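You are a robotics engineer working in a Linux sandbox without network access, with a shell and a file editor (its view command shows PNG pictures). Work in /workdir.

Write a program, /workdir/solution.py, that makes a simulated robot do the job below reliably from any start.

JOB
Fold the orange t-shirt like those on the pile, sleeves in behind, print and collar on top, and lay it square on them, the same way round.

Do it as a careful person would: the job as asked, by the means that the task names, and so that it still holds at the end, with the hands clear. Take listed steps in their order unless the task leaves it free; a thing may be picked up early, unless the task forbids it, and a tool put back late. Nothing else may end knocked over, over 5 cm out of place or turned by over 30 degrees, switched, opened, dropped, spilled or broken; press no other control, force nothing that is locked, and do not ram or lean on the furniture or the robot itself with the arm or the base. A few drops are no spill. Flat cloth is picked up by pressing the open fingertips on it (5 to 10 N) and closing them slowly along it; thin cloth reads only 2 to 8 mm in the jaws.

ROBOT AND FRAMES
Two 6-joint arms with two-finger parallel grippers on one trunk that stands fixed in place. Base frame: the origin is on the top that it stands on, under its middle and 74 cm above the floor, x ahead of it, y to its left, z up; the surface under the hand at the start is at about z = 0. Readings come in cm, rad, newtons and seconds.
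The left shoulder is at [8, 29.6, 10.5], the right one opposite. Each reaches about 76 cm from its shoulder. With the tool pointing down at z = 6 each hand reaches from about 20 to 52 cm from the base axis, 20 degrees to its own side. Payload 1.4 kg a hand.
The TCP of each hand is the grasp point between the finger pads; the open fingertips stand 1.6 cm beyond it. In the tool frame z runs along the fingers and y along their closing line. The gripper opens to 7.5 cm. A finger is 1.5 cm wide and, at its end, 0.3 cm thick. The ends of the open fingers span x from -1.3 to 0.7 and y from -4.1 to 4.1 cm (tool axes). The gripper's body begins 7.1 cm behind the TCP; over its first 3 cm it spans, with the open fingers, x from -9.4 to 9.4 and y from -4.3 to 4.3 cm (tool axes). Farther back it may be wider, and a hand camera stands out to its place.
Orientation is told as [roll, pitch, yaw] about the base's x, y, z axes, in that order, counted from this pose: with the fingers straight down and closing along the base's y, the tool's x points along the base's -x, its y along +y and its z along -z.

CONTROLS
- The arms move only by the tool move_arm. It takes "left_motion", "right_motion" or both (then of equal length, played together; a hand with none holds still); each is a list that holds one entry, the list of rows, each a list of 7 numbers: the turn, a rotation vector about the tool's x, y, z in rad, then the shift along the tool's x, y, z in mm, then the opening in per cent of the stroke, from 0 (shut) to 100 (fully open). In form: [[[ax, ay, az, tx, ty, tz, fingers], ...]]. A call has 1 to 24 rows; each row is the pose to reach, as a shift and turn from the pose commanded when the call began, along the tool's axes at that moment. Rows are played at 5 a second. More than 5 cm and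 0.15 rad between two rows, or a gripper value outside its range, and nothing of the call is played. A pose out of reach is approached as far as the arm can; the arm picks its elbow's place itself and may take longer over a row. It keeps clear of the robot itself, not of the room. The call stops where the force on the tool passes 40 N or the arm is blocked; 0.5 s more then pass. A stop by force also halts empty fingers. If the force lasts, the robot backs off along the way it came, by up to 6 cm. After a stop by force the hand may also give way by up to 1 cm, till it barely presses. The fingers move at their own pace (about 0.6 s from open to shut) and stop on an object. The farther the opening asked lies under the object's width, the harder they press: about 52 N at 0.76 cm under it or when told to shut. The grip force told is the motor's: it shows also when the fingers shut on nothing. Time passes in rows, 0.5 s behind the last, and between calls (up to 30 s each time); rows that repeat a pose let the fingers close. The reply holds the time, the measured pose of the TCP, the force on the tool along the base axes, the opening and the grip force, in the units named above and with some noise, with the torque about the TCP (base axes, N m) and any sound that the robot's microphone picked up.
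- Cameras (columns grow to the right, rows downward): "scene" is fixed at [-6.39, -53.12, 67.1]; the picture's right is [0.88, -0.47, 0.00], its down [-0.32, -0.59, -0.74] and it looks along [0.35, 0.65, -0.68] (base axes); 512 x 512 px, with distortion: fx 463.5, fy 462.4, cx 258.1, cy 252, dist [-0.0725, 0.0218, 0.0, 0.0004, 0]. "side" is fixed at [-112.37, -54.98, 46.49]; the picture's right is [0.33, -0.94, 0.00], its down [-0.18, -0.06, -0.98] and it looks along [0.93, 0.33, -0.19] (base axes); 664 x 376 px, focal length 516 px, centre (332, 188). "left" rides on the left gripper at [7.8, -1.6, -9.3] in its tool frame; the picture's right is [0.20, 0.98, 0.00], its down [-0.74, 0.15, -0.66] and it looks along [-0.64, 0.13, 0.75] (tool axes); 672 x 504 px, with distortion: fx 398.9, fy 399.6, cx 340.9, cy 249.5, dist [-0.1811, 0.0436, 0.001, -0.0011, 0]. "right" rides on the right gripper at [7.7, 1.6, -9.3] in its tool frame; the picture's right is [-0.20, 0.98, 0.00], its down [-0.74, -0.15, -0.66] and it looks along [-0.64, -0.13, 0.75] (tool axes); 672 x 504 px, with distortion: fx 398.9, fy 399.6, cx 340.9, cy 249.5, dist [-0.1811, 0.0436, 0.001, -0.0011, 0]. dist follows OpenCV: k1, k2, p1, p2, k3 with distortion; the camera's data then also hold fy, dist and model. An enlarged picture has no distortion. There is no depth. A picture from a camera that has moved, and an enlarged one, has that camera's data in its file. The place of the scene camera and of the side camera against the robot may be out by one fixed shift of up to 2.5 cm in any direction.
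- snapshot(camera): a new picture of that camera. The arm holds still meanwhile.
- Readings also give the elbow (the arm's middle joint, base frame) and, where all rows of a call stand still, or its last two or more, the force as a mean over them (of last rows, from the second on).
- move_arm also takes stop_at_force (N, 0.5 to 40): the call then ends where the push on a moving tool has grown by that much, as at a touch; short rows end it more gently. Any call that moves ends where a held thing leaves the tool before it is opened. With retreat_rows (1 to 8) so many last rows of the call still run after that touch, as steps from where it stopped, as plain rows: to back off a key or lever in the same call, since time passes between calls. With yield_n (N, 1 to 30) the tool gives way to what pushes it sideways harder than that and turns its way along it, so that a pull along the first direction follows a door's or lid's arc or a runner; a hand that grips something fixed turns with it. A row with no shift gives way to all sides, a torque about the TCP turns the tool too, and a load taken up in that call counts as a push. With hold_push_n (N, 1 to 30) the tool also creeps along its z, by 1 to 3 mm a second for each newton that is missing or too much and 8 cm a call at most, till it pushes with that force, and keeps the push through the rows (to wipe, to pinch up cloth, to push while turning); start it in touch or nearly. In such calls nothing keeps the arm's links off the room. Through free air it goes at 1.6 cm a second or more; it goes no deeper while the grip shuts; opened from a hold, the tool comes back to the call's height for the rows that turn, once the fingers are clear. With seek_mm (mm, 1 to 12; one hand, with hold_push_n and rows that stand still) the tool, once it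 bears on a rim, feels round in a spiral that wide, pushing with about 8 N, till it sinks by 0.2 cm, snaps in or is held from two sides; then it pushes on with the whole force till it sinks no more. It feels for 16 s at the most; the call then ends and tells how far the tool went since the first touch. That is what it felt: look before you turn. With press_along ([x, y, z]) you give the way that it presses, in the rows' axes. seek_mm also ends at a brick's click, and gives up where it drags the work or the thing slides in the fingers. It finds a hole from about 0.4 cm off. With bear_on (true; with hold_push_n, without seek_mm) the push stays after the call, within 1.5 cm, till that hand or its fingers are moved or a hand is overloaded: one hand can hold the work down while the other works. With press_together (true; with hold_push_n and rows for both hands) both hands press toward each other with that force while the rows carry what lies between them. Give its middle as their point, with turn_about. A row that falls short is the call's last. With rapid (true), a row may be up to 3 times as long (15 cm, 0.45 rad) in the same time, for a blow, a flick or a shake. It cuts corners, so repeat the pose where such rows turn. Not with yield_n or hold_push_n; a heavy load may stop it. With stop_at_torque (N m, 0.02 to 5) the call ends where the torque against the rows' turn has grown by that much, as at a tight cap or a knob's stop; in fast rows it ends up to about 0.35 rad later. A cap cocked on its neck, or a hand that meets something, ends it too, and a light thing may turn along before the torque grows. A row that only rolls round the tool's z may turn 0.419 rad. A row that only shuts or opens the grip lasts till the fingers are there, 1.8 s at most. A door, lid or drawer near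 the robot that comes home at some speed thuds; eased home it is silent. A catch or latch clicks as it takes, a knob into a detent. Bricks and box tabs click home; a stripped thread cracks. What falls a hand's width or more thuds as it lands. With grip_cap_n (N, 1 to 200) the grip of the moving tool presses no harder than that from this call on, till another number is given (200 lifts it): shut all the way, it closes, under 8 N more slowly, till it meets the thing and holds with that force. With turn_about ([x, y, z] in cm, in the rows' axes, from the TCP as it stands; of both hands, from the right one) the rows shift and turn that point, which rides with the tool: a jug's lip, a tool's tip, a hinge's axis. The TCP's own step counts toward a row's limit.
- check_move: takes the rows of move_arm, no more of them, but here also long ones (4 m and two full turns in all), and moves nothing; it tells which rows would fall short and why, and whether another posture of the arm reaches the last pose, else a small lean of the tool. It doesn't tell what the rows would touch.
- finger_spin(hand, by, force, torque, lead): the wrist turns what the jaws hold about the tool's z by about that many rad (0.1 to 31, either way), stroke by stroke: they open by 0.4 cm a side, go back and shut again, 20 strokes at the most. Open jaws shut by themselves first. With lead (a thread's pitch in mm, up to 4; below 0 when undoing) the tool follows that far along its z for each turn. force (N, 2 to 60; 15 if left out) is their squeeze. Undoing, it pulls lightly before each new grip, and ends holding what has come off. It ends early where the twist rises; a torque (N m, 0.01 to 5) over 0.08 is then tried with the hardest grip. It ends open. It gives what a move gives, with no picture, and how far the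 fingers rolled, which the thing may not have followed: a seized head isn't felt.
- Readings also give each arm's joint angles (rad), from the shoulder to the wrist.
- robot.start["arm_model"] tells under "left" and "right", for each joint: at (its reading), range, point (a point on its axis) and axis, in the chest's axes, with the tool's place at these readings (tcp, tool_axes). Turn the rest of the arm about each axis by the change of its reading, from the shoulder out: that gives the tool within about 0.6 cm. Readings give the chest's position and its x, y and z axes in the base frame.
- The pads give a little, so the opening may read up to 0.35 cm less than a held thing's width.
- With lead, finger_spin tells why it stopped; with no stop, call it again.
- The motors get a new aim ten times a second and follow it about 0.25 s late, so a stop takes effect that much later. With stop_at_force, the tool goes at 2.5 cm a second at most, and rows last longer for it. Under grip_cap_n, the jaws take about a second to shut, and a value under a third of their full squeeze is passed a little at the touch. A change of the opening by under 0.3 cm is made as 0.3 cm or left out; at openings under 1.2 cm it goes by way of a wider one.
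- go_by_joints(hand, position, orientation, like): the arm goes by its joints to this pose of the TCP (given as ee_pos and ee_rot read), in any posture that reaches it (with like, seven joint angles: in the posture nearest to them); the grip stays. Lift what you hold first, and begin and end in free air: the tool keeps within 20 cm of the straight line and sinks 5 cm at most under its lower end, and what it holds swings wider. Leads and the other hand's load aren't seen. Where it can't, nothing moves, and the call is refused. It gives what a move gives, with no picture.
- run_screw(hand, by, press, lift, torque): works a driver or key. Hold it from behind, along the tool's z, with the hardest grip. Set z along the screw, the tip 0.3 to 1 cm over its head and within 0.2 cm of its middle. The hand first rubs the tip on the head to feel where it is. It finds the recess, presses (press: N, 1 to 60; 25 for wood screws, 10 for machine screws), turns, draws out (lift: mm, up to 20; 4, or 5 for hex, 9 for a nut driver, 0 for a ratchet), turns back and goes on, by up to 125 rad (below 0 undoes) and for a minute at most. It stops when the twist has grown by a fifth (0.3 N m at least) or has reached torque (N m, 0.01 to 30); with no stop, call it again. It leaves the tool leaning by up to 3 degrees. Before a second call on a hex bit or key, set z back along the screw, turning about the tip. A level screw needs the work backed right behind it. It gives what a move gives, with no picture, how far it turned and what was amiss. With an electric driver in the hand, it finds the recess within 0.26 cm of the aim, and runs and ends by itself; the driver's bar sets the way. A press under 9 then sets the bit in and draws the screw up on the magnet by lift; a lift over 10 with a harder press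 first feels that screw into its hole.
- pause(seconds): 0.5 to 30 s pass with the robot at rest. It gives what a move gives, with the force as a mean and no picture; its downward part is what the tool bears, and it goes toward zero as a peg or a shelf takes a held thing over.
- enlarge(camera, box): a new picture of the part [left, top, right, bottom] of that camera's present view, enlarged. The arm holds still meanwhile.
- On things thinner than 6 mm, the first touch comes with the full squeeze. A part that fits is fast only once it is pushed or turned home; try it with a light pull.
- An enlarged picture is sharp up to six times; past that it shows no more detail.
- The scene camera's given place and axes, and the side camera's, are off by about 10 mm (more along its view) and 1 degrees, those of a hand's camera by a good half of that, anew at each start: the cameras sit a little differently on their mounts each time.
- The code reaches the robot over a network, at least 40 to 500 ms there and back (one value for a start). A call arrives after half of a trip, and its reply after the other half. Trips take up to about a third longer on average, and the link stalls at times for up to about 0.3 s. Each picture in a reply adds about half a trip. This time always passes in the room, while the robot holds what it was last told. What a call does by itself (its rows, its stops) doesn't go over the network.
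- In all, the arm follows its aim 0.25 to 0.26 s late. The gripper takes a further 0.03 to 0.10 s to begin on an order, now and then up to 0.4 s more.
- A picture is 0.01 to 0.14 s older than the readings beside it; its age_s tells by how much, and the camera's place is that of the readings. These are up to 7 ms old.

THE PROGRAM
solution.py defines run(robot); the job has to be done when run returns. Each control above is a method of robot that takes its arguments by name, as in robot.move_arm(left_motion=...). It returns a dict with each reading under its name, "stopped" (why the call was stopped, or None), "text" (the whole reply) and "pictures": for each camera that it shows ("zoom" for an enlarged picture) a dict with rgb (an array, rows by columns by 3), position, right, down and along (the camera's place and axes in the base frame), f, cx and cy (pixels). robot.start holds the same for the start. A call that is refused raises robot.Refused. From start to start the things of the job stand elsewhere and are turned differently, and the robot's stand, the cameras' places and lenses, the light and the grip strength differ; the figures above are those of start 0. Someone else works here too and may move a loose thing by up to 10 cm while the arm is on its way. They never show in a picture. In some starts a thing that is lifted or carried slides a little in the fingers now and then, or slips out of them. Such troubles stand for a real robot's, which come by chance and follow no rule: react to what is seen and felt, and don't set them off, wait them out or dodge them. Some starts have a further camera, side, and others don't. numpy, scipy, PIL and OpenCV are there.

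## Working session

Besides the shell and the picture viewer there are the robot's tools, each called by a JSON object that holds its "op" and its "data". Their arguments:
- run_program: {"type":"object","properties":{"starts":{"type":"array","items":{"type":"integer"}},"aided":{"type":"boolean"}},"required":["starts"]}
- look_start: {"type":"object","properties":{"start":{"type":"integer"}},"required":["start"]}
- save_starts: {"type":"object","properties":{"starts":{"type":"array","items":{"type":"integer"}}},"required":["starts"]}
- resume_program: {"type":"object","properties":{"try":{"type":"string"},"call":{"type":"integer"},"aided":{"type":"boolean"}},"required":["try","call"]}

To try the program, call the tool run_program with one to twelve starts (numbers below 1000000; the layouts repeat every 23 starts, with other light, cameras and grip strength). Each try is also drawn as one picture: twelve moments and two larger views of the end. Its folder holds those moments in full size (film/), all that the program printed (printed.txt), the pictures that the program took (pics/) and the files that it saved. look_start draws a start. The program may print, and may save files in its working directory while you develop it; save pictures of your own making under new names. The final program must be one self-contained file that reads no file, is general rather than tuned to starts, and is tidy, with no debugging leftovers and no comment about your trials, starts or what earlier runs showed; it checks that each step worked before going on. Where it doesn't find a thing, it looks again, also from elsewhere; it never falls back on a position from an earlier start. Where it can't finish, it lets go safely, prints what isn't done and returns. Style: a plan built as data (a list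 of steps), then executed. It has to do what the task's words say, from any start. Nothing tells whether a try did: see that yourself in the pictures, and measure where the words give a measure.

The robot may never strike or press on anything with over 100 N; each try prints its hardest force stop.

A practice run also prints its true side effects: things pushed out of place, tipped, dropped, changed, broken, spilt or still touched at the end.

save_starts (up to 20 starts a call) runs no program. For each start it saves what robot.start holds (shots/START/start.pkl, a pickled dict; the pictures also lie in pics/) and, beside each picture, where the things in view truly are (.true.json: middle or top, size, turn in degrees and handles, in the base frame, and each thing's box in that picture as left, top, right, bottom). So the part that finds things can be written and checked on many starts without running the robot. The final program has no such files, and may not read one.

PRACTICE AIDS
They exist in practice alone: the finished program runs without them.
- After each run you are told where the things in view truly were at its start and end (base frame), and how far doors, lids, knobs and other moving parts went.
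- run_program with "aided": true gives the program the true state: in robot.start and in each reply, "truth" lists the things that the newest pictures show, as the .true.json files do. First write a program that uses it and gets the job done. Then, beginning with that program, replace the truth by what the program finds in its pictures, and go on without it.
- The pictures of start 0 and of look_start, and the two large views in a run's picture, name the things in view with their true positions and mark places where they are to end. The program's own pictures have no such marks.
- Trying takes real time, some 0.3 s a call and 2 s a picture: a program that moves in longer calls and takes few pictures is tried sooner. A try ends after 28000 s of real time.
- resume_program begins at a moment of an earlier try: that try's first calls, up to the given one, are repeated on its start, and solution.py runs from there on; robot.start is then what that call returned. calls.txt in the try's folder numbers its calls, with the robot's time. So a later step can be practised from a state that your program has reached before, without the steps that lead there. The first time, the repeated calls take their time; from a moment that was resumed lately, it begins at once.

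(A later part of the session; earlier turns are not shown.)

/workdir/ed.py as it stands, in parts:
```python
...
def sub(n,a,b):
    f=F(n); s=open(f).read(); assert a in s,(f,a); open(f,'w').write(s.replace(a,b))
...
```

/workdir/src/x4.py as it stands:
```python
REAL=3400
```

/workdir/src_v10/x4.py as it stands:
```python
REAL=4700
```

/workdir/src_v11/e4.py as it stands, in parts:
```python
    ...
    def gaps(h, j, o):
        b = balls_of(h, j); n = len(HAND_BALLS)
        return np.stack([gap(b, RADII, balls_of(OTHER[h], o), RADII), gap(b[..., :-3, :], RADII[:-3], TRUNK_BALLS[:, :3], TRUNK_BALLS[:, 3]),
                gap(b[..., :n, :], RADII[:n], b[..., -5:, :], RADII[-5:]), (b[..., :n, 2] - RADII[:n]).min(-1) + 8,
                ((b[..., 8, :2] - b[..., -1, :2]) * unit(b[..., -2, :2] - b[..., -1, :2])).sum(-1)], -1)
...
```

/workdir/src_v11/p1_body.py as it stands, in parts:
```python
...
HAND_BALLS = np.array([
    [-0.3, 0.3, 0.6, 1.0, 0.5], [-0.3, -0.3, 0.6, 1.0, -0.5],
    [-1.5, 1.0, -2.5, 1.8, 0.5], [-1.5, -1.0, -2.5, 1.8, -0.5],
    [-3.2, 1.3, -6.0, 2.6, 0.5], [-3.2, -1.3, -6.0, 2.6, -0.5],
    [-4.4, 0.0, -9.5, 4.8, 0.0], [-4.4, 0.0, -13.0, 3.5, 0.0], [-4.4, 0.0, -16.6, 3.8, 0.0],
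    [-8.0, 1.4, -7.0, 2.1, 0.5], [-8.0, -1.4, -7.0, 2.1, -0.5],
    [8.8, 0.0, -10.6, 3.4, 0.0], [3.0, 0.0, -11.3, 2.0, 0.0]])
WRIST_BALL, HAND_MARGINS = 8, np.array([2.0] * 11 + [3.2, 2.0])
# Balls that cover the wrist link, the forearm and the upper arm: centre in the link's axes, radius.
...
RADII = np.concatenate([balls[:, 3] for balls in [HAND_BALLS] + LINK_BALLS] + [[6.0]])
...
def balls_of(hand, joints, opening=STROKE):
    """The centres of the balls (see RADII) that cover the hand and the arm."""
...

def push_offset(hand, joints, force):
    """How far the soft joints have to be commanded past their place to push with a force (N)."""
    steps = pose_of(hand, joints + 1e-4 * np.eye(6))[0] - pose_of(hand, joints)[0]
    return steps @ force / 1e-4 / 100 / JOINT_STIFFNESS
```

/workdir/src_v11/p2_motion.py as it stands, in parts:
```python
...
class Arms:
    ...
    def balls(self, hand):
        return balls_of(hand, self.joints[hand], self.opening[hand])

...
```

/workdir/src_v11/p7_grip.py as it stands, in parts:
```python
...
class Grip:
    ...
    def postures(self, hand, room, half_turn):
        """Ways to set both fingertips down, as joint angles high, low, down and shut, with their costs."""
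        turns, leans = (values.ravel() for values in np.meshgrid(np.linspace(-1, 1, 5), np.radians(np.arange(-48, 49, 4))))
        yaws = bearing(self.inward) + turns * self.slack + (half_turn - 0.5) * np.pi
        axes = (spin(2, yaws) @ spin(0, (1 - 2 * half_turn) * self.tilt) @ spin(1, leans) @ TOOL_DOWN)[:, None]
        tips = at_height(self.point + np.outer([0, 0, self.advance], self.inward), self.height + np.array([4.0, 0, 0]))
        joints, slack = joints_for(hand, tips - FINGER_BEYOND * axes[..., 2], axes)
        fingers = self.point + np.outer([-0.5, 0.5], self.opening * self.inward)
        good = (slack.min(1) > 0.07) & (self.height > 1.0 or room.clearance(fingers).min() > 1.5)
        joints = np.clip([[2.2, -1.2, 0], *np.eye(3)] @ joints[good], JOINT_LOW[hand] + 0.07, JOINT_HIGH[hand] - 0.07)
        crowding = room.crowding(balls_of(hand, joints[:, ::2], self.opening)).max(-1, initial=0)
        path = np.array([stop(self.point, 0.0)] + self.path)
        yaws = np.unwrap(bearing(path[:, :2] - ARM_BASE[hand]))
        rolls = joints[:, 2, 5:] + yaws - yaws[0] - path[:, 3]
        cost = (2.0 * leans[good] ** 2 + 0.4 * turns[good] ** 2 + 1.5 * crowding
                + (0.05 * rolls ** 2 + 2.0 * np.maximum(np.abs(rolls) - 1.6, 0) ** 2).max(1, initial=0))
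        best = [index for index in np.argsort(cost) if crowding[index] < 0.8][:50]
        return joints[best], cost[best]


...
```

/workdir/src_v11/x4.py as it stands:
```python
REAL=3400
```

```bash
cd /workdir && cat src/p2_motion.py
```

```text
# ---------------------------------------------------------------- moving

class Failure(Exception):
    """A step did not work."""


class NoWay(Failure):
    """The arms cannot get somewhere, and have not moved."""


class Slip(Failure):
    """Cloth has slid out from between the fingers."""


class Room:
    """What the arms have to keep clear of: the table, the wall and the pile."""

    def __init__(self):
        self.walls = []
        self.edges = []
        self.pile = None

    def wall_distance(self, points):
        distance = np.full(np.shape(points)[:-1], 99.0)
        for normal, offset in self.walls:
            distance = np.minimum(distance, offset - points[..., :2] @ normal)
        return distance

    def clearance(self, points):
        """How far points on the table are from the wall, the edges and what stands on it."""
        distances = [self.wall_distance(points), np.linalg.norm(points, axis=-1) - 5.5]
        distances += [offset + 2.0 - points @ normal for normal, offset in self.edges]
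        distances += [np.linalg.norm(points - base, axis=-1) - 5.0 for base in ARM_BASE.values()]
        if self.pile:
            distances.append(self.pile.distance(points) - 1.0)
        return np.minimum.reduce(distances)

    def overlap(self, points):
        """The cost of cloth that lies on these points, for reaching near or into things."""
        excess = np.maximum(3.0 - self.clearance(points), 0) ** 2
        return 0.5 * excess.max(-1) + excess.mean(-1)

    def strain(self, hand, points, heights=0.0):
        """The cost of points that lie outside a hand's easy reach; at no height, for a pinch."""
        out = points - ARM_BASE[hand]
        reach = np.linalg.norm(out, axis=-1)
        near, far = (np.interp(heights, [0, 1, 28, 50, 62], limits) for limits in ([18, 14, 20, 24, 26], [50, 70, 72, 66, 56]))
        share = np.clip(-out @ ARM_BASE[hand] / (reach ** 2 + 1), 0, 1)
        excesses = [near - reach, reach - far, 8 - self.wall_distance(points),
                    11 - np.linalg.norm(ARM_BASE[hand] + share[..., None] * out, axis=-1),
                    22 - np.linalg.norm(points - ARM_BASE[OTHER[hand]], axis=-1), 4 - points[..., 0] - 0.5 * np.abs(points[..., 1]),
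                    6 - self.pile.distance(points) - 3 * np.array(heights)]
        excesses += [3 - offset + points @ normal - 3 * np.array(heights) for normal, offset in self.edges]
        return sum(soft_excess(excess, 1.5) ** 2 for excess in excesses) / 3

    def awkwardness(self, left, right, heights=0.0):
        """The strain on both hands, and how near the arms come to crossing, summed along two tracks."""
        apart = np.maximum(cross(unit(right - ARM_BASE["right"]), left - right),
                           cross(unit(left - ARM_BASE["left"]), left - right))
        return (self.strain("left", left, heights) + self.strain("right", right, heights)
                + soft_excess(11 - apart, 1.5) ** 2 / 3).sum(-1)

    def leeway(self, balls, floor=-9.0):
        """By how many cm the parts of an arm could still come nearer to things."""
        hand, fingers = slice(0, len(HAND_BALLS)), 4
        heights, beside = balls[..., 2] - RADII, self.pile.distance(balls[..., :2]) if self.pile else 99.0
        top = self.pile.top if self.pile else 0.0
        off_pile = np.maximum(beside - RADII - 1.5, heights - top + 1.5)
        heights = heights - top * np.clip(1.5 - beside / RADII, 0, 1)
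        outward = unit(balls[..., -2, :2] - balls[..., -1, :2])
        other_shoulder = balls[..., -1:, :] * [1, -1, 1] + np.outer([5.0, 13.0], UP)
        return np.concatenate([
            (self.wall_distance(balls) - RADII)[..., :-2] - 2.5,
            gaps(balls[..., :-3, :], RADII[:-3], STAND_BALLS[:, :3], STAND_BALLS[:, 3]) - STAND_MARGINS,
            gaps(balls[..., :-6, :], RADII[:-6], other_shoulder, 7.5) - 2.5,
            gaps(balls[..., hand, :], RADII[hand], balls[..., -5:, :], RADII[-5:]) - HAND_MARGINS,
            heights[..., fingers:-1] - 1.5, (heights[..., hand].min(-1) - floor)[..., None], off_pile[..., :fingers],
            ((balls[..., WRIST_BALL, :2] - balls[..., -1, :2]) * outward).sum(-1, keepdims=True) - 7.0], -1)

    def crowding(self, balls, floor=-9.0, margin=0.0):
        """By how many cm an arm comes nearer to things than it should."""
        return np.maximum(margin - self.leeway(balls, floor).min(-1), 0)


def arms_crowding(balls, others, margin=0.0):
    return np.maximum(2.0 + margin - gap(balls, RADII, others, RADII), 0)


def passable(crowding, limit):
    """Whether a way is nowhere more crowded than a limit, or than its ends are."""
    return crowding.max() <= max(limit, crowding[0] + 0.3, min(crowding[-1], limit + 0.8) + 0.3)


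TRAVEL_HEIGHT, TRAVEL_SPEED = 11.0, 28.0
TRAVEL_WEIGHTS = np.array([1.5, 1.2, 1.0, 0.8, 0.8, 0.7])
TRIM_GAIN = np.array([1.0, 1.1, 0.85, 0.6, 1.1, 1.0])
DRAWN_IN = np.array([-0.7, 1.9, 1.2, 0.0])
PARKINGS = np.array([[yaw, *bends, 0.0, 0.0] for yaw in np.arange(-2.2, 2.3, 0.2)
                     for bends in ((-0.3, 1.6, 1.3), (-0.7, 1.9, 1.3), (-0.3, 1.2, 1.4))])


class Arms:
    """Plans the arms' ways in joint angles and plays them as rows."""

    def __init__(self, robot, room):
        self.robot, self.room = robot, room
        self.reading = robot.start
        self.random = np.random.default_rng(0)
        self.command, self.joints, self.lead, self.bias = {}, {}, {}, {}
        self.misread = dict.fromkeys(HANDS, np.zeros(6))
        self.opening = {hand: self.width(hand) if self.reading[hand + "_finger_force"] < 5 else 0.0
                        for hand in HANDS}
        for hand in HANDS:
            self.take_over(hand, self.read_joints(hand))

    def width(self, hand):
        return self.reading[hand + "_width"]

    def read_pose(self, hand):
        turn = Rotation.from_euler("xyz", self.reading[hand + "_ee_rot"]).as_matrix()
        return np.array(self.reading[hand + "_ee_pos"]), turn @ TOOL_DOWN

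    def read_joints(self, hand):
        return joints_for(hand, *self.read_pose(hand))[0]

    def measured_joints(self, hand):
        return self.read_joints(hand) + self.misread[hand]

    def measured(self, hand):
        return tip_of(hand, self.measured_joints(hand))

    def pose(self, hand):
        return tip_of(hand, self.joints[hand])

    def balls(self, hand):
        return balls_of(hand, self.joints[hand], self.opening[hand])

    def take_over(self, hand, joints):
        """Go on from joint angles, as they are read, that the robot holds as its command."""
        self.command[hand] = pose_of(hand, joints)
        self.joints[hand] = joints + self.misread[hand]
        self.lead[hand], self.bias[hand] = np.zeros(6), np.zeros(6)

    def play(self, ways, speed=20.0, openings=None, rest=0, rows=1, **options):
        """Go through lists of joint angles together, at one speed (cm/s) or at one for each leg."""
        openings = openings or {}
        legs = max([len(way) for way in ways.values()] + [1])
        ways = {hand: np.array([self.joints[hand]] + list(ways.get(hand, [self.joints[hand]] * legs)))
                for hand in HANDS if hand in ways or hand in openings}
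        fine = np.linspace(0, legs, 12 * legs + 1)

        def between(way, places):
            return np.stack([np.interp(places, np.arange(legs + 1), angles) for angles in way.T], -1)

        effort, speed = np.full(len(fine) - 1, 1e-6), np.repeat(np.broadcast_to(speed, legs), 12)
        for hand, way in ways.items():
            positions, axes = pose_of(hand, between(way, fine))
            effort = np.maximum.reduce([effort,
                                        np.linalg.norm(np.diff(positions, axis=0), axis=1) * 5 / speed,
                                        angle_between(axes[1:], axes[:-1]) / np.clip(speed / 110, 0.1, 0.3)])
        clock = np.concatenate([[0], np.cumsum(effort)])
        count = max(int(np.ceil(clock[-1])), rows)
        places = np.interp(np.linspace(0, clock[-1], count + 1)[1:], clock, fine)
        places = np.concatenate([places, [legs] * rest])
        shares = np.minimum(np.arange(1, count + rest + 1) / count, 1)
        self.send({hand: between(way, places) for hand, way in ways.items()},
                  {hand: self.opening[hand] + shares * (openings.get(hand, self.opening[hand])
                                                        - self.opening[hand]) for hand in ways}, **options)

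    def send(self, joint_rows, opening_rows, **options):
        """Play rows of joint angles, each aimed ahead by what the joints' friction holds back."""
        for first in range(0, len(next(iter(joint_rows.values()))), 24):
            motions, rapid = {}, False
            for hand in joint_rows:
                origin, frame = self.command[hand]
                rows = []
                for joints, opening in zip(joint_rows[hand][first:first + 24],
                                           opening_rows[hand][first:first + 24]):
                    self.lead[hand] = np.clip(self.lead[hand] + 1.5 * (joints - self.joints[hand]),
                                              -JOINT_FRICTION, JOINT_FRICTION)
                    aim = np.clip(joints + self.lead[hand] + self.bias[hand] + JOINT_DROOP - self.misread[hand],
                                  JOINT_LOW[hand] + 0.02, JOINT_HIGH[hand] - 0.02)
                    position, axes = pose_of(hand, aim)
                    rapid |= bool(np.linalg.norm(position - self.command[hand][0]) > 4.8
                                  or angle_between(axes, self.command[hand][1]) > 0.145)
                    self.joints[hand], self.opening[hand] = joints, float(opening)
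                    self.command[hand] = position, axes
                    rows.append([*Rotation.from_matrix(frame.T @ axes).as_rotvec().tolist(),
                                 *(10 * frame.T @ (position - origin)).tolist(),
                                 float(np.clip(100 * opening / STROKE, 0, 100))])
                motions[hand + "_motion"] = [rows]
            self.reading = self.robot.move_arm(**motions, **options, **({"rapid": True} if rapid else {}))
            if self.reading["stopped"] or "out of reach" in self.reading["text"]:
                reason = self.reading["stopped"] or "a pose was out of reach"
                for hand in joint_rows:
                    self.settle(hand)
                raise Slip(reason) if "left the tool" in reason else Failure(reason)

    def settle(self, hand):
        """After a call that ended early, command the pose that the hand is in, with the elbow bent upward."""
        joints, like = self.read_joints(hand), np.array(self.reading[hand + "_joint angles"])
        self.take_over(hand, joints)
        if like[3] < 0.45:
            like[[1, 3, 4]] = joints[1:4] = joints[1:4] + (0.8 - joints[2]) * np.array([-0.5, 1.0, -0.5])
        with contextlib.suppress(self.robot.Refused):
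            self.reading = self.robot.go_by_joints(hand=hand, position=pose_of(hand, joints)[0].tolist(),
                                                   orientation=list(self.reading[hand + "_ee_rot"]), like=like.tolist())
            self.take_over(hand, self.read_joints(hand) if self.reading["stopped"] else joints)

    def trim(self, hands, tolerance=0.3):
        """Take out what the soft joints have stayed short of their aim."""
        hands = [hand for hand in hands
                 if np.linalg.norm(self.measured(hand)[0] - self.pose(hand)[0]) > tolerance]
        for hand in hands:
            error = np.clip(self.joints[hand] - self.measured_joints(hand), -0.08, 0.08)
            self.bias[hand] = self.bias[hand] + TRIM_GAIN * error
            self.lead[hand] = np.where(error * np.sign(self.lead[hand]) < -0.006,
                                       -0.4 * self.lead[hand], self.lead[hand])
        if hands:
            self.play({hand: [self.joints[hand]] for hand in hands})

    def curves(self, hand, start, goal, opening, spread):
        """Smooth ways to joint angles that keep clear of the room, as (cost, way, balls), the best first."""
        share = np.linspace(0, 1, 33)[:, None]
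        guides = np.tile(start + np.array([[1 / 3], [2 / 3]]) * (goal - start), (150, 1, 1))
        guides[1::3, :, 1:5] += self.random.uniform(0.3, 1.5, (50, 1, 1)) * (DRAWN_IN - guides[1::3, :, 1:5])
        noise = self.random.normal(size=(150, 1, 6)) + 0.6 * self.random.normal(size=(150, 2, 6))
        guides += noise * np.linspace(0, spread, 150)[:, None, None]
        ways = ((1 - share) ** 3 * start + share ** 3 * goal
                + 3 * share * (1 - share) * ((1 - share) * guides[:, :1] + share * guides[:, 1:]))
        ways = np.clip(ways, np.minimum.reduce([JOINT_LOW[hand] + 0.1, start, goal]),
                       np.maximum.reduce([JOINT_HIGH[hand] - 0.1, start, goal]))
        balls = balls_of(hand, ways, np.linspace(self.opening[hand], opening, len(share)))
        tips = balls[..., :2, :].mean(-2)
        low = np.minimum.reduce([end[2] - 2.0 + 0.7 * np.linalg.norm((tips - end)[..., :2], axis=-1)
                                 for end in tips[0, [0, -1]]])
        crowding = self.room.crowding(balls, np.minimum(TRAVEL_HEIGHT, low) - 2.0, 2.0)
        cost = np.linalg.norm(np.diff(ways, axis=1) * TRAVEL_WEIGHTS, axis=-1).sum(-1) + 0.3 * crowding.sum(-1)
        return [(cost[i], ways[i], balls[i]) for i in np.argsort(cost) if passable(crowding[i], 2.3)]

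    def ways_between(self, starts, goals, openings):
        """Ways to joint angles for one or both arms at once that clear the room and each other, if there are any."""
        for spread in (0.7, 1.2, 1.8):
            choices = [self.curves(hand, starts[hand], goals[hand], openings[hand], spread)[:150 if len(goals) == 1 else 12]
                       if hand in goals else [(0.0, None, balls_of(hand, starts[hand], min(self.opening[hand], openings[hand])))]
                       for hand in HANDS]
            pairs = [(left, right, arms_crowding(left[2], right[2], 2.0)) for left, right in itertools.product(*choices)]
            pairs = [pair for pair in pairs if passable(pair[2], 2.0)]
            if pairs:
                pair = min(pairs, key=lambda pair: pair[0][0] + pair[1][0] + 0.3 * pair[2].sum())
                return {hand: way[1][1:] for hand, way in zip(HANDS, pair) if hand in goals}
        return None

    def parking(self, hand, balls, radii):
        """A drawn-back posture that keeps away from balls that stand for the other arm's work."""
        balls, radii = balls.reshape(-1, 3), np.broadcast_to(radii, balls.shape[:-1]).ravel()
        postures = np.concatenate([PARKINGS, [self.joints[hand]]])
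        turned_in = np.c_[np.full(len(postures), -0.6 * SIDE[hand]), postures[:, 1:]]
        swept = balls_of(hand, np.linspace(postures, turned_in, 9))
        crowding = self.room.crowding(swept, 10.0, 2.0).max(0)
        cost = (3.0 * crowding + 99.0 * (crowding > 2.0) + 9.0 * (SIDE[hand] * postures[:, 0] < -1.5)
                + np.linalg.norm(np.maximum(11.0 - gaps(swept[0], RADII, balls, radii)[:, :-2], 0), axis=1)
                + np.linalg.norm((postures - self.joints[hand]) * TRAVEL_WEIGHTS, axis=1))
        return postures[cost.argmin()]

    def detours(self, goals):
        """Series of stages that lead to the goals: at once, one arm after the other, or by way of parking."""
        yield [goals]
        parked = {hand: {hand: self.parking(hand, balls_of(other, np.linspace(self.joints[other], goals[other], 5)), RADII)}
                  for hand, other in OTHER.items()}
        for count in range(3):
            for first, second in OTHER.items():
                for waiting in itertools.permutations((second, first)[:count]):
                    yield [parked[hand] for hand in waiting] + [{first: goals[first]}, {second: goals[second]}]

    def travel(self, goals, openings):
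        """Move both arms to joint angles through free air."""
        openings = {**self.opening, **openings}
        for stages in self.detours(goals):
            starts, legs = dict(self.joints), []
            for stage in stages:
                legs.append(all(legs) and self.ways_between(starts, stage, openings))
                starts.update(stage)
            if all(legs):
                for leg in legs:
                    self.play(leg, TRAVEL_SPEED, {hand: openings[hand] for hand in leg})
                return
        raise NoWay("there is no clear way for the arms")
```

```bash
cd /workdir && export OMP_NUM_THREADS=1 && cat > /tmp/e.py <<'EOF'
from ed import *
sub('p1',"WRIST_BALL, HAND_MARGINS = 8, np.array([2.0] * 11 + [3.2, 2.0])","WRIST_BALL, CAMERA_BALL = 8, 11")
sub('p1','''def push_offset(''','''def own_gaps(balls):
    """How far each part of a hand is from its own arm."""
    return gaps(balls[..., :len(HAND_BALLS), :], HAND_BALLS[:, 3], balls[..., -5:, :], RADII[-5:])


def push_offset(''')
sub('p2',"gaps(balls[..., hand, :], RADII[hand], balls[..., -5:, :], RADII[-5:]) - HAND_MARGINS,","own_gaps(balls) - 2.0,")
sub('p7',"""        crowding = room.crowding(balls_of(hand, joints[:, ::2], self.opening)).max(-1, initial=0)
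""","""        balls = balls_of(hand, joints[:, ::2], self.opening)
        crowding = np.maximum(room.crowding(balls), 3.2 - own_gaps(balls)[..., CAMERA_BALL]).max(-1, initial=0)
""")
EOF
python /tmp/e.py 2>&1 || PYTHONPATH=. python /tmp/e.py; ./build.sh src/dev2.py src/x4.py; cat w18.py; time python w18.py | head -20
```

```text
from st import *
for n in (4,6,7,8):
    job=job_for('044_start494',n); sc,side=open_sides(job.shirt)[0]; out='%d sense %d:'%(n,side.sense)
    g=next(fold_line_grips(job.shirt,side,job.width))[0]
    for c,goal,hands in job.places:
        line = Placement(goal.on_table([job.width / 2, FOLD_LINE_MIDDLE]), goal.collar, goal.sense)
        out+=' %s%.1f(%d,%+d)=%.1f'%(hands[1][0],c,np.degrees(wrap(goal.collar)),goal.sense,effort(job.room,lay_out(dict(zip(hands, g)), line, FOLD_LINE_DROPS, FOLD_LINE_SPAN, 44.5, 6.0)))
    print(out,flush=True)
for d,n in (('485',9),('501',9),('495',13)):
    job=job_for('044_start'+d,n); sh,size=job.shirt.rectangle(job.shape); print(d,size,job.room.pile.size,'%.2f'%sticking_out(job.shirt,sh,size))
for d,n in (('489',12),('489',14),('492',16),('503',15),('484',13)):
    job=job_for('044_start'+d,n); f=is_stacked(job); p=job.room.pile; print(d,n,f.size,*f.marks,'|',*(f.handles-p.centre)@p.axes.T,p.size)
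4 sense -1: l21.4(62,-1)=1.7 l21.5(43,+1)=1.6 r22.8(-41,-1)=inf r22.9(-73,+1)=inf l24.6(69,-1)=1.8 r24.6(-81,+1)=inf r24.8(-67,+1)=inf l29.6(35,+1)=1.6
6 sense 1: l21.4(62,-1)=1.8 l21.5(43,+1)=1.5 r22.8(-41,-1)=inf r22.9(-73,+1)=inf l24.6(69,-1)=inf r24.6(-81,+1)=inf r24.8(-67,+1)=inf l29.6(35,+1)=1.5
7 sense -1: l21.4(62,-1)=2.2 l21.5(43,+1)=2.2 r22.8(-41,-1)=inf r22.9(-73,+1)=inf l24.6(69,-1)=2.3 r24.6(-81,+1)=inf r24.8(-67,+1)=inf l29.6(35,+1)=inf
8 sense 1: l21.4(62,-1)=inf l21.5(43,+1)=2.8 r22.8(-41,-1)=inf r22.9(-73,+1)=inf l24.6(69,-1)=inf r24.6(-81,+1)=inf r24.8(-67,+1)=inf l29.6(35,+1)=2.7
485 [20.8 21.6] [20.5 22.6] 0.30
501 [22.7 21.6] [20.4 21.6] 1.17
495 [21.4 22.2] [20.8 22.3] 0.64
489 12 [20.4 21.4] [1.1 6.1] [ 0.8 20. ] | [  5. -11.] [-14.5  -5. ] [-8.3 15.4] [11.2  9.5] [20.5 21.8]
489 14 [19.9 21.9] [1.1 5.7] [ 1.2 19.2] | [  9.4 -10.9] [-10.5  -9.7] [-9.1 12.2] [10.8 11. ] [20.5 21.8]
492 16 [20.9 22.4] [1.6 7.7] [ 2.  21.5] | [  9.9 -11.5] [-11.  -10.6] [-10.   11.7] [10.9 10.8] [20.8 22.2]
503 15 [22.  22.6] [1.1 8. ] [ 0.4 21.9] | [ 11.5 -10.6] [-10.5 -11.6] [-11.5  10.9] [10.5 11.9] [20.5 22.7]
484 13 [20.7 23.3] [-0.7  8.3] [ 0.  21.9] | [  9.8 -10.6] [-10.9  -9.8] [-10.   13.4] [10.6 12.7] [20.6 22.3]
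real	0m24.050s
user	0m22.856s
sys	0m0.776s
```

```bash
cd /workdir && cat src/dev2.py src/x4.py; cat src/p9_places.py
```

```text
# ---- development only
import os, pickle, time, traceback, re, sys
np.set_printoptions(precision=1, suppress=True, linewidth=200)
class Spy:
    def __init__(s, robot):
        s.r = robot; s.start = robot.start; s.Refused = robot.Refused; s.n = -1; s.t0 = time.time(); s.f = open("dev.txt", "w", buffering=1); s.g = open("brief.txt", "w", buffering=1); s.tag = ""
        s.truth = None; s.piles = []; s.t = 0; s.keep("start", {}, robot.start); s.looks = 0; s.begin = s.t
    def keep(s, name, k, r):
        r2 = dict(r); r2["pictures"] = {c: {**p, "rgb": None} for c, p in (r.get("pictures") or {}).items()}
        for c, p in (r.get("pictures") or {}).items():
            if name in ("start", "snapshot", "enlarge"): r2["pictures"][c]["png"] = cv2.imencode(".png", np.ascontiguousarray(p["rgb"]), [cv2.IMWRITE_PNG_COMPRESSION, 1])[1]
        if "arms" in vars(s): r2["state"] = {n: dict(getattr(s.arms, n)) for n in ("command", "joints", "lead", "bias", "opening")}
        with open("log.pkl", "ab") as f: pickle.dump((name, k, r2, s.tag), f)
        s.n += 1; s.t = r.get("t", s.t)
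        if name == "pause": s.pause_at = s.n
        T = r.get("truth") or []
        for t in T:
            if "neck" in t: s.truth = t
        if [t for t in T if "yaw" in t]: s.piles = [t for t in T if "yaw" in t]
    def say(s, *a): print(*a, file=s.f); print(*a, file=s.g)
    def __getattr__(s, name):
        def call(**k):
            r = getattr(s.r, name)(**k); s.keep(name, k, r)
            f = lambda v: "(%.1f,%.1f,%.1f)" % tuple(v)
            line = f"#{s.n} {s.tag} {name[:4]} real={time.time()-s.t0:.0f}"
            if "t" in r: line += f" t={r['t']:.1f}"
            for h in HANDS:
                if h + "_motion" in k:
                    s.arms.reading = r; m = s.arms.measured(h)[0]; e = m - s.arms.pose(h)[0]
                    line += f" {h[0].upper()}{len(k[h+'_motion'][0])}{f(m)} e{f(e)} F{f(r[h+'_force'])} w{r[h+'_width']}"
            odd = [l for l in r["text"].split("\n") if "out of reach" in l or "sound" in l or "heard" in l]
            if odd or r["stopped"]: s.say(line, r["stopped"] or "", *odd)
            else: print(line, file=s.f)
            return r
        return call
def draw(shirt, name, marks=(), lines=(), text=""):
    g = Grid(shirt.centre, *((20, 0.1) if shirt.height > 1 else (36, 0.18))); acc = 0; ws = 1e-12; height = shirt.height + 0.5
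    for v in shirt.views:
        w = (v.steepness(g) ** 6 * (v.from_above(v.clear, g, height) > 0.99))[..., None]; acc = acc + w * v.from_above(v.rgb, g, height); ws = ws + w
    im = np.ascontiguousarray((acc / ws)[::-1, ::-1, ::-1].astype(np.uint8)); n = len(im) - 1
    px = lambda p: (n - ((np.asarray(p)[..., :2] - g.corner) / g.cell)[..., ::-1]).round().astype(np.int32)
    for p in px(shirt.rim[::6]): cv2.circle(im, tuple(map(int, p)), 0, (0, 255, 255), -1)
    for l in lines: cv2.polylines(im, [px(l)], True, (255, 255, 0), 1)
    for t, p in marks: cv2.circle(im, tuple(map(int, px(p))), 2, (255, 0, 0), -1); cv2.putText(im, t, tuple(map(int, px(p) + 3)), 0, 0.5, (255, 0, 0), 1 + t.isupper())
    cv2.putText(im, text, (3, n - 6), 0, 0.6, (0, 255, 0), 2)
    cv2.imwrite(name, im)
class Enough(Exception): pass
LIMIT, REAL, BASE, SNAP = 9999, 3000, None, True
KEEP = ("free_place", "last_held", "form", "shape", "width", "places", "packet", "untangled", "laid", "height", "balked", "hands", "side_on_top", "kept")
_run, _Job, _possible, _holds, _pinch, _release = run, Job, possible, holds, pinch, release
def picture(job, marks=(), text=""):
    r = SPY; t = r.truth; p = job.room.pile
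    draw(job.shirt, "top%02d.png" % (r.looks - 1), list(marks) + (list(zip("hhssn", t["own_corners"] + [t["neck"]])) if t else []),
         [square_on(p, p.size).on_table(CORNERS * p.size)] + ([job.form.handles] if job.packet and len(job.form.handles) == 4 else []), text)
class Job(_Job):
    def __init__(s, robot):
        global JOB, BASE
        JOB = s; now = robot.start
        if isinstance(BASE, list):
            def off(b): o = pickle.load(open("/workdir/runs/%s/state%02d.pkl" % b, "rb"))["arms"]["command"]; return sum(np.linalg.norm(o[h][0] - now[h + "_ee_pos"]) for h in HANDS)
            BASE = min(BASE, key=off); robot.say("BASE", BASE)
        if BASE: old = pickle.load(open("/workdir/runs/%s/state%02d.pkl" % BASE, "rb")); robot.start = old["start"]
        super().__init__(robot); robot.arms = s.arms
        if BASE:
            s.old = old; s.arms.reading = now; vars(s.arms).update(old["arms"]); s.eyes.mount_error = old["mount"]
            s.room.walls, s.room.edges = old["walls"]; s.room.pile = Pile(*old["pile"]); vars(s).update(thaw(old["job"]))
            if isinstance(s.packet, tuple): s.packet = None
    def explore(s):
        SPY.tag = "survey"
        if BASE:
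            views = [View.__new__(View) for _ in s.old["views"]]
            for v, o in zip(views, s.old["views"]): vars(v).update(o)
            h = s.old["height"]; p = s.room.pile; SPY.looks = 1
            s.shirt = Outline(views, Grid(p.centre, 32, 0.25), None, h) if h > p.top else Outline(views, Grid((28, 0), 58, 0.25), p, h)
            return
        super().explore(); room = s.room
        SPY.say("SURVEY", [(round(np.degrees(bearing(n))), float(o)) for n, o in room.walls + room.edges], *["%s %.0f %s %d %d" % (h[1], c, p.origin, np.degrees(p.collar), p.sense) for c, p, h in {q[2]: q for q in s.places[::-1]}.values()])
    def look(s, expected):
        r = SPY; r.tag = "look%d" % r.looks; super().look(expected); r.tag = "work"; t = r.truth; p = s.room.pile; o = s.shirt
        r.say("LOOK %d @%d t=%.0f real=%.0f cpu=%.0f area %.0f print %.0f views %d" % (r.looks, r.pause_at, r.t, time.time() - r.t0, time.process_time(), o.area, o.print_area, len(o.views)))
        if p is not getattr(s, "told", None):
            s.told = p; r.say("   pile", p.centre, "%.1f" % (np.degrees(p.collar) - 90), p.size, "%.1f" % p.top, "true", *[(q["centre"][:2], q["yaw"]) for q in r.piles])
        if not s.packet and s.height > 1 and t: r.say("   TRUE hem, sleeves", *s.shape.on_shirt(np.array(t["own_corners"])), "neck", s.shape.on_shirt(np.array(t["neck"])), "corners", *s.shape.on_shirt(np.array(t["corners"])), "top", t["top_z"])
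        if s.packet and t and r.piles:
            q = r.piles[0]; ax = heading(np.radians(q["yaw"] + np.array([0, 90]))); L = lambda v: (np.array(v)[..., :2] - q["centre"][:2]) @ ax.T
            r.say("   TRUE corners", *L(t["corners"]), "neck", L(t["neck"]), "top", t["top_z"], "piles", *[(q["centre"][:2], q["yaw"]) for q in r.piles])
        start = dict(r.start); start["pictures"] = {c: {**q, "rgb": None} for c, q in start["pictures"].items()}
        pickle.dump({"start": start, "arms": {n: getattr(s.arms, n) for n in ("command", "joints", "lead", "bias", "opening", "misread")}, "mount": s.eyes.mount_error, "walls": (s.room.walls, s.room.edges),
                     "pile": (p.centre, p.collar, p.size, p.top), "job": freeze({k: getattr(s, k) for k in KEEP}), "height": o.height, "truth": t, "piles": r.piles, "call": r.pause_at,
                     "views": [{k: x for k, x in vars(v).items() if k not in ("green", "warmth")} for v in o.views]}, open("state%02d.pkl" % r.looks, "wb"))
        pickle.dump(dict(mask=np.packbits(o.mask), pr=np.packbits(o.print), truth=t, piles=r.piles, shape=o.mask.shape), open("mask%02d.pkl" % r.looks, "wb"))
        r.looks += 1; picture(s)
    def attempt(s, proposals):
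        if SPY.t - SPY.begin > LIMIT or time.time() - SPY.t0 > REAL: raise Enough()
        s.misses = 0; made = super().attempt(proposals)
        if not made: SPY.say("   NO MOVE after", s.misses)
        return made
def freeze(x):
    if isinstance(x, Placement): return ("P", x.origin, x.collar, x.sense)
    if isinstance(x, Form): return ("F", freeze(x.shape), x.size, x.handles, x.marks)
    if isinstance(x, dict): return {k: freeze(v) for k, v in x.items()}
    return type(x)(freeze(v) for v in x) if isinstance(x, (list, tuple)) else x
def thaw(x):
    if isinstance(x, tuple) and isinstance(x[0], str) and x[0] in "PF": return (Placement if x[0] == "P" else Form)(*thaw(x[1:]))
    if isinstance(x, dict): return {k: thaw(v) for k, v in x.items()}
    return type(x)(thaw(v) for v in x) if isinstance(x, (list, tuple)) else x
class Named(list): pass
def named(f):
    def g(*a, **k):
        o = Named(f(*a, **k)); o.name = f.__name__ + "/" + sys._getframe(1).f_code.co_name
        o.info = " ".join("%s %d %d" % (x.origin, np.degrees(x.collar), x.sense) if isinstance(x, Placement) else str(x) for x in a if isinstance(x, (Placement, tuple, float))); return o
    return g
for _n in "lay_out side_fold half_fold drag delivery".split(): globals()[_n] = named(globals()[_n])
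def possible(room, options):
    m = _possible(room, options)
    if not m or sys._getframe(2).f_code.co_name != "attempt": JOB.misses = getattr(JOB, "misses", 0) + 1; return m
    SPY.say("  >", options.name, options.info, "cost %.1f after %d" % (m.cost, JOB.misses), *[h[0].upper() + str(g.point) for h, g in m.grips.items()])
    if options.name[:3] != "lay": SPY.say("   turn/miss/lean", *["%.0f/%.0f/%.0f" % tuple(np.degrees([g.path[-1][3], Rotation.from_matrix(m.route.wishes[-1, i].T @ pose_of(h, m.route.ways[h][-1])[1]).as_rotvec()[2], np.arccos(-pose_of(h, m.postures[h][2])[1][2, 2])])) for i, (h, g) in enumerate(m.grips.items())])
    picture(JOB, [(h[0].upper(), g.point) for h, g in m.grips.items()], options.name); JOB.doing = options.name
    return m
def holds(job, step):
    ok = _holds(job, step)
    if step.check is is_packet and job.shirt.height < 2:
        o = job.shirt; sh, size = o.rectangle(job.shape); m = find_marks(o.views, sh, 2.5)
        SPY.say("   packet", size, "fill %.2f beyond %.1f" % (o.area / size.prod(), (np.abs(sh.on_shirt(o.rim) - [0, size[1] / 2]) - size / 2).max()), *(() if m is None else (*sh.on_shirt(m), "crease %.1f" % crease_area(o.views, sh, size, m[1]))))
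    if step.check is is_stacked and job.packet:
        SPY.say("   stack", *[np.round(x, 1) for x in vars(as_stacked).pop("info", ())])
        if ok: p = job.room.pile; SPY.say("   seen corners", *(job.form.handles - p.centre) @ p.axes.T, "marks", *(job.form.shape.on_table(job.form.marks) - p.centre) @ p.axes.T)
    if ok: f = job.form; SPY.say("   ok", step.check.__name__, f.shape.origin, "%.0f" % np.degrees(f.shape.collar), f.size); picture(job, text=step.check.__name__)
    return ok
_open_sides = open_sides
def open_sides(shirt):
    r = _open_sides(shirt); t = SPY.truth
    if r: SPY.say("   sides", *["%.2f n%.0f" % (sc, np.linalg.norm(side.on_shirt(np.array(t["neck"])) - [0, 45.5]) if t else 0) for sc, side in r])
    return r
def snap(*cams):
    for c in cams:
        if SNAP: SPY.snapshot(camera=c)
def pinch(arms, move):
    _pinch(arms, move); SPY.say("   widths", *[arms.width(h) for h in move.grips])
    if JOB.doing[:4] in ("half", "deli") or JOB.packet: snap(*move.grips)
def release(arms, hands):
    if JOB.doing[:7] == "lay_out" and len(hands) == 2: SPY.say("   span %.1f" % np.linalg.norm(arms.pose("left")[0] - arms.pose("right")[0]))
    if JOB.doing[:4] in ("half", "deli"): snap(*hands)
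    _release(arms, hands)
STEP, BACK = 0, True
def run(robot):
    global SPY, print
    if STEP:
        code = open("/workdir/src/pb_plan.py").read(); code = code[code.index("def execute"):code.index("def run")]
        exec(code.replace("    done = 0\n", "    done = steps_done(job, plan, STEP)\n").replace("yield done", "yield done\n        if not done and not BACK: raise Enough()"), globals())
    SPY = Spy(robot); _p = print
    def print(*a, **k):
        if "file" in k: _p(*a, **k)
        else: SPY.say("  !!", *a)
    try: _run(SPY)
    except Enough: SPY.say("ENOUGH")
    except Exception: SPY.say(traceback.format_exc())
REAL=3400


# ---------------------------------------------------------------- choosing where to work
# The costs take one placement or many at once.

def placements(cost, random, near=None, count=4):
    """Placements that cost little and differ from each other, as (cost, placement), the best first."""
    def placed(poses):
        return Placement(poses[..., :2], poses[..., 2], poses[..., 3])

    if near:
        poses = random.normal([*near.on_table([0, 15]), near.collar, near.sense], [12, 12, 0.8, 0], (4000, 4))
        poses[:, :2] -= 15 * heading(poses[:, 2])
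    else:
        poses = np.c_[random.uniform([-5, -45, -np.pi], [65, 45, np.pi], (8000, 3)), random.choice([-1, 1], 8000)]
    costs, share = cost(placed(poses)), len(poses) // 40
    for spread in (3.0, 2.0, 1.0):
        more = np.repeat(poses[np.argsort(costs)[:share]], 8, 0)
        more += spread * random.normal(size=more.shape) * [1, 1, 0.04, 0]
        poses, costs, share = np.r_[poses, more], np.r_[costs, cost(placed(more))], 2 * share // 3
    for _ in range(count):
        best = poses[costs.argmin()]
        yield costs.min(), placed(best)
        costs = costs + 999 * (np.linalg.norm((poses - best) * [1, 1, 25, 9], axis=1) < 4.0)


def pair_awkwardness(room, first, second, heights=0.0):
    """The awkwardness of two tracks, with each given to the hand that suits it."""
    return np.minimum(room.awkwardness(first, second, heights), room.awkwardness(second, first, heights))


def lay_out_cost(room, goal, hands, span, drop):
    """For laying out cloth that hangs `drop` cm down from one or two hands."""
    heights = np.array([drop + 1, drop / 2, 3])
    tracks = {hand: goal.on_table([[-drop, up], [-drop / 2, up], [0, up]]) for hand, up in zip(hands, (-span / 2, span / 2))}
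    covered = goal.on_table(np.concatenate([box(np.clip(span, 16, 34), -drop, 0), box(span + 6, -4, 1)])[:, ::-1])
    if len(hands) == 2:
        return room.overlap(covered) + room.awkwardness(**tracks, heights=heights)
    return room.overlap(covered) + room.strain(hands[0], tracks[hands[0]], heights).sum(-1)


def packet_cost(room, packet, width):
    """For taking a packet near its open corners."""
    grips = np.array([[width / 2, PACKET_HOLD], [width / 2 - 3, 8.0]])
    return (room.awkwardness(packet.on_table(grips), packet.on_table(mirrored(grips)), [0, 22])
            + 30.0 * soft_excess(np.abs(wrap(packet.collar - room.pile.collar)) - 1.2, 0.15) ** 2)


def strip_cost(room, strip, width):
    """For the half fold and for the grip after it."""
    track = np.array([[width / 2 - 1.5, up] for up in (LENGTH - 2, LENGTH / 2, 1.5)])
    return (pair_awkwardness(room, strip.on_table(track), strip.on_table(mirrored(track)), [0, 20, 0.3])
            + np.sqrt(1 + packet_cost(room, folded(strip), width)))


def half_open(width):
    """Points on and in the shirt with its first side folded in."""
    return np.concatenate([np.minimum(PATTERN[::4], [width / 2, 99]), box(14, 6, 40) - [3, 0]])


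def free_tracks(shape, width):
    """The tracks of the hem corner and of the sleeve's end when the second side is folded in."""
    return [shape.on_table(mirrored([corner, [width / 2, up]])) for corner, up in ((HEM_CORNER, 2), (SLEEVE_END, 42))]


def spread_cost(room, shape, width, hands):
    """For laying the shirt out by hem and shoulder, held in these hands, folding its other side and turning its collar to the robot."""
    tracks = (shape.on_table([[out + width / 2, up] for out in (-4 - drop, -26, -10, 0)])
              for up, drop in zip((2, 42), FOLD_LINE_DROPS))
    return (room.awkwardness(**dict(zip(hands, tracks)), heights=[39, 25, 13, 2])
            + 1.5 * room.awkwardness(**dict(zip(hands, free_tracks(shape, width))))
            + room.overlap(shape.on_table(half_open(width))) + 3.0 * np.abs(wrap(shape.collar - np.pi)))


def drags(room, shape, handles, cost, random, care):
    """Places that cost less, to which flat cloth can be drawn without pushing any of it, as (handles, goal)."""
    def total(goal, pair):
        stages = [part_way(shape, goal, handles[list(pair), :2].mean(0), share).on_table(handles[:, :2])
                  for share in (0.0, 0.33, 0.67, 1.0)]
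        start, end = stages[0], stages[-1]
        way = np.linalg.norm(end - start, axis=-1)
        pulled = np.maximum(*(((end - start) * unit((start + end)[..., [index], :] - start - end + 1e-9)).sum(-1)
                              for index in pair))
        pushed = np.delete(np.maximum(0.85 * way - pulled, 0), pair, -1)
        tracks = (np.stack([stage[..., index, :] for stage in stages], -2) for index in pair)
        return (cost(goal) + pair_awkwardness(room, *tracks, [0, 1, 1, 1]) + care * (pushed ** 2).sum(-1)
                + 0.1 * way.max(-1))

    pairs = sorted(itertools.combinations(range(len(handles)), 2),
                   key=lambda pair: pair_awkwardness(room, *shape.on_table(handles[list(pair), :2])[:, None]))
    found = [(value, handles[list(pair)], goal) for pair in pairs[:14]
             for value, goal in placements(lambda goal: total(goal, pair), random, shape)]
    return [entry[1:] for entry in sorted(found, key=lambda entry: entry[0])[:12]]


def square_on(pile, size):
    return Placement(pile.centre - size[1] / 2 * pile.axes[1], pile.collar, -1)


def landing(pile, size, shift):
    """Where to lay the packet: on the pile but for a shift, or as near to that as both arms come."""
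    def within_reach(turn):
        goal = square_on(Pile(pile.centre + shift, pile.collar + turn, pile.size, pile.top), size)
        wished = goal.origin.copy()
        for hand, (up, reach, round_mast) in itertools.product(HANDS, ((2.3, 76.3, [-22.4, 8.5]), (PACKET_HOLD, 77.5, [-14.8, 8.5]))):
            tip = goal.on_table([SIDE[hand] * (size[0] / 2 - 3.7), up])
            out, across = tip - ARM_BASE[hand], np.array([1, -SIDE[hand]])
            goal.origin -= max(np.linalg.norm(out) - reach, 0) * unit(out)
            if tip[0] < 0 < pile.centre[1] * across[1]:
                goal.origin += np.maximum(round_mast - tip * across, 0) * across
        return ((goal.origin - wished) ** 2).sum() + 130.0 * turn ** 2, goal

    return min(map(within_reach, np.linspace(-0.5, 0.5, 41)), key=lambda choice: choice[0])[1]
```

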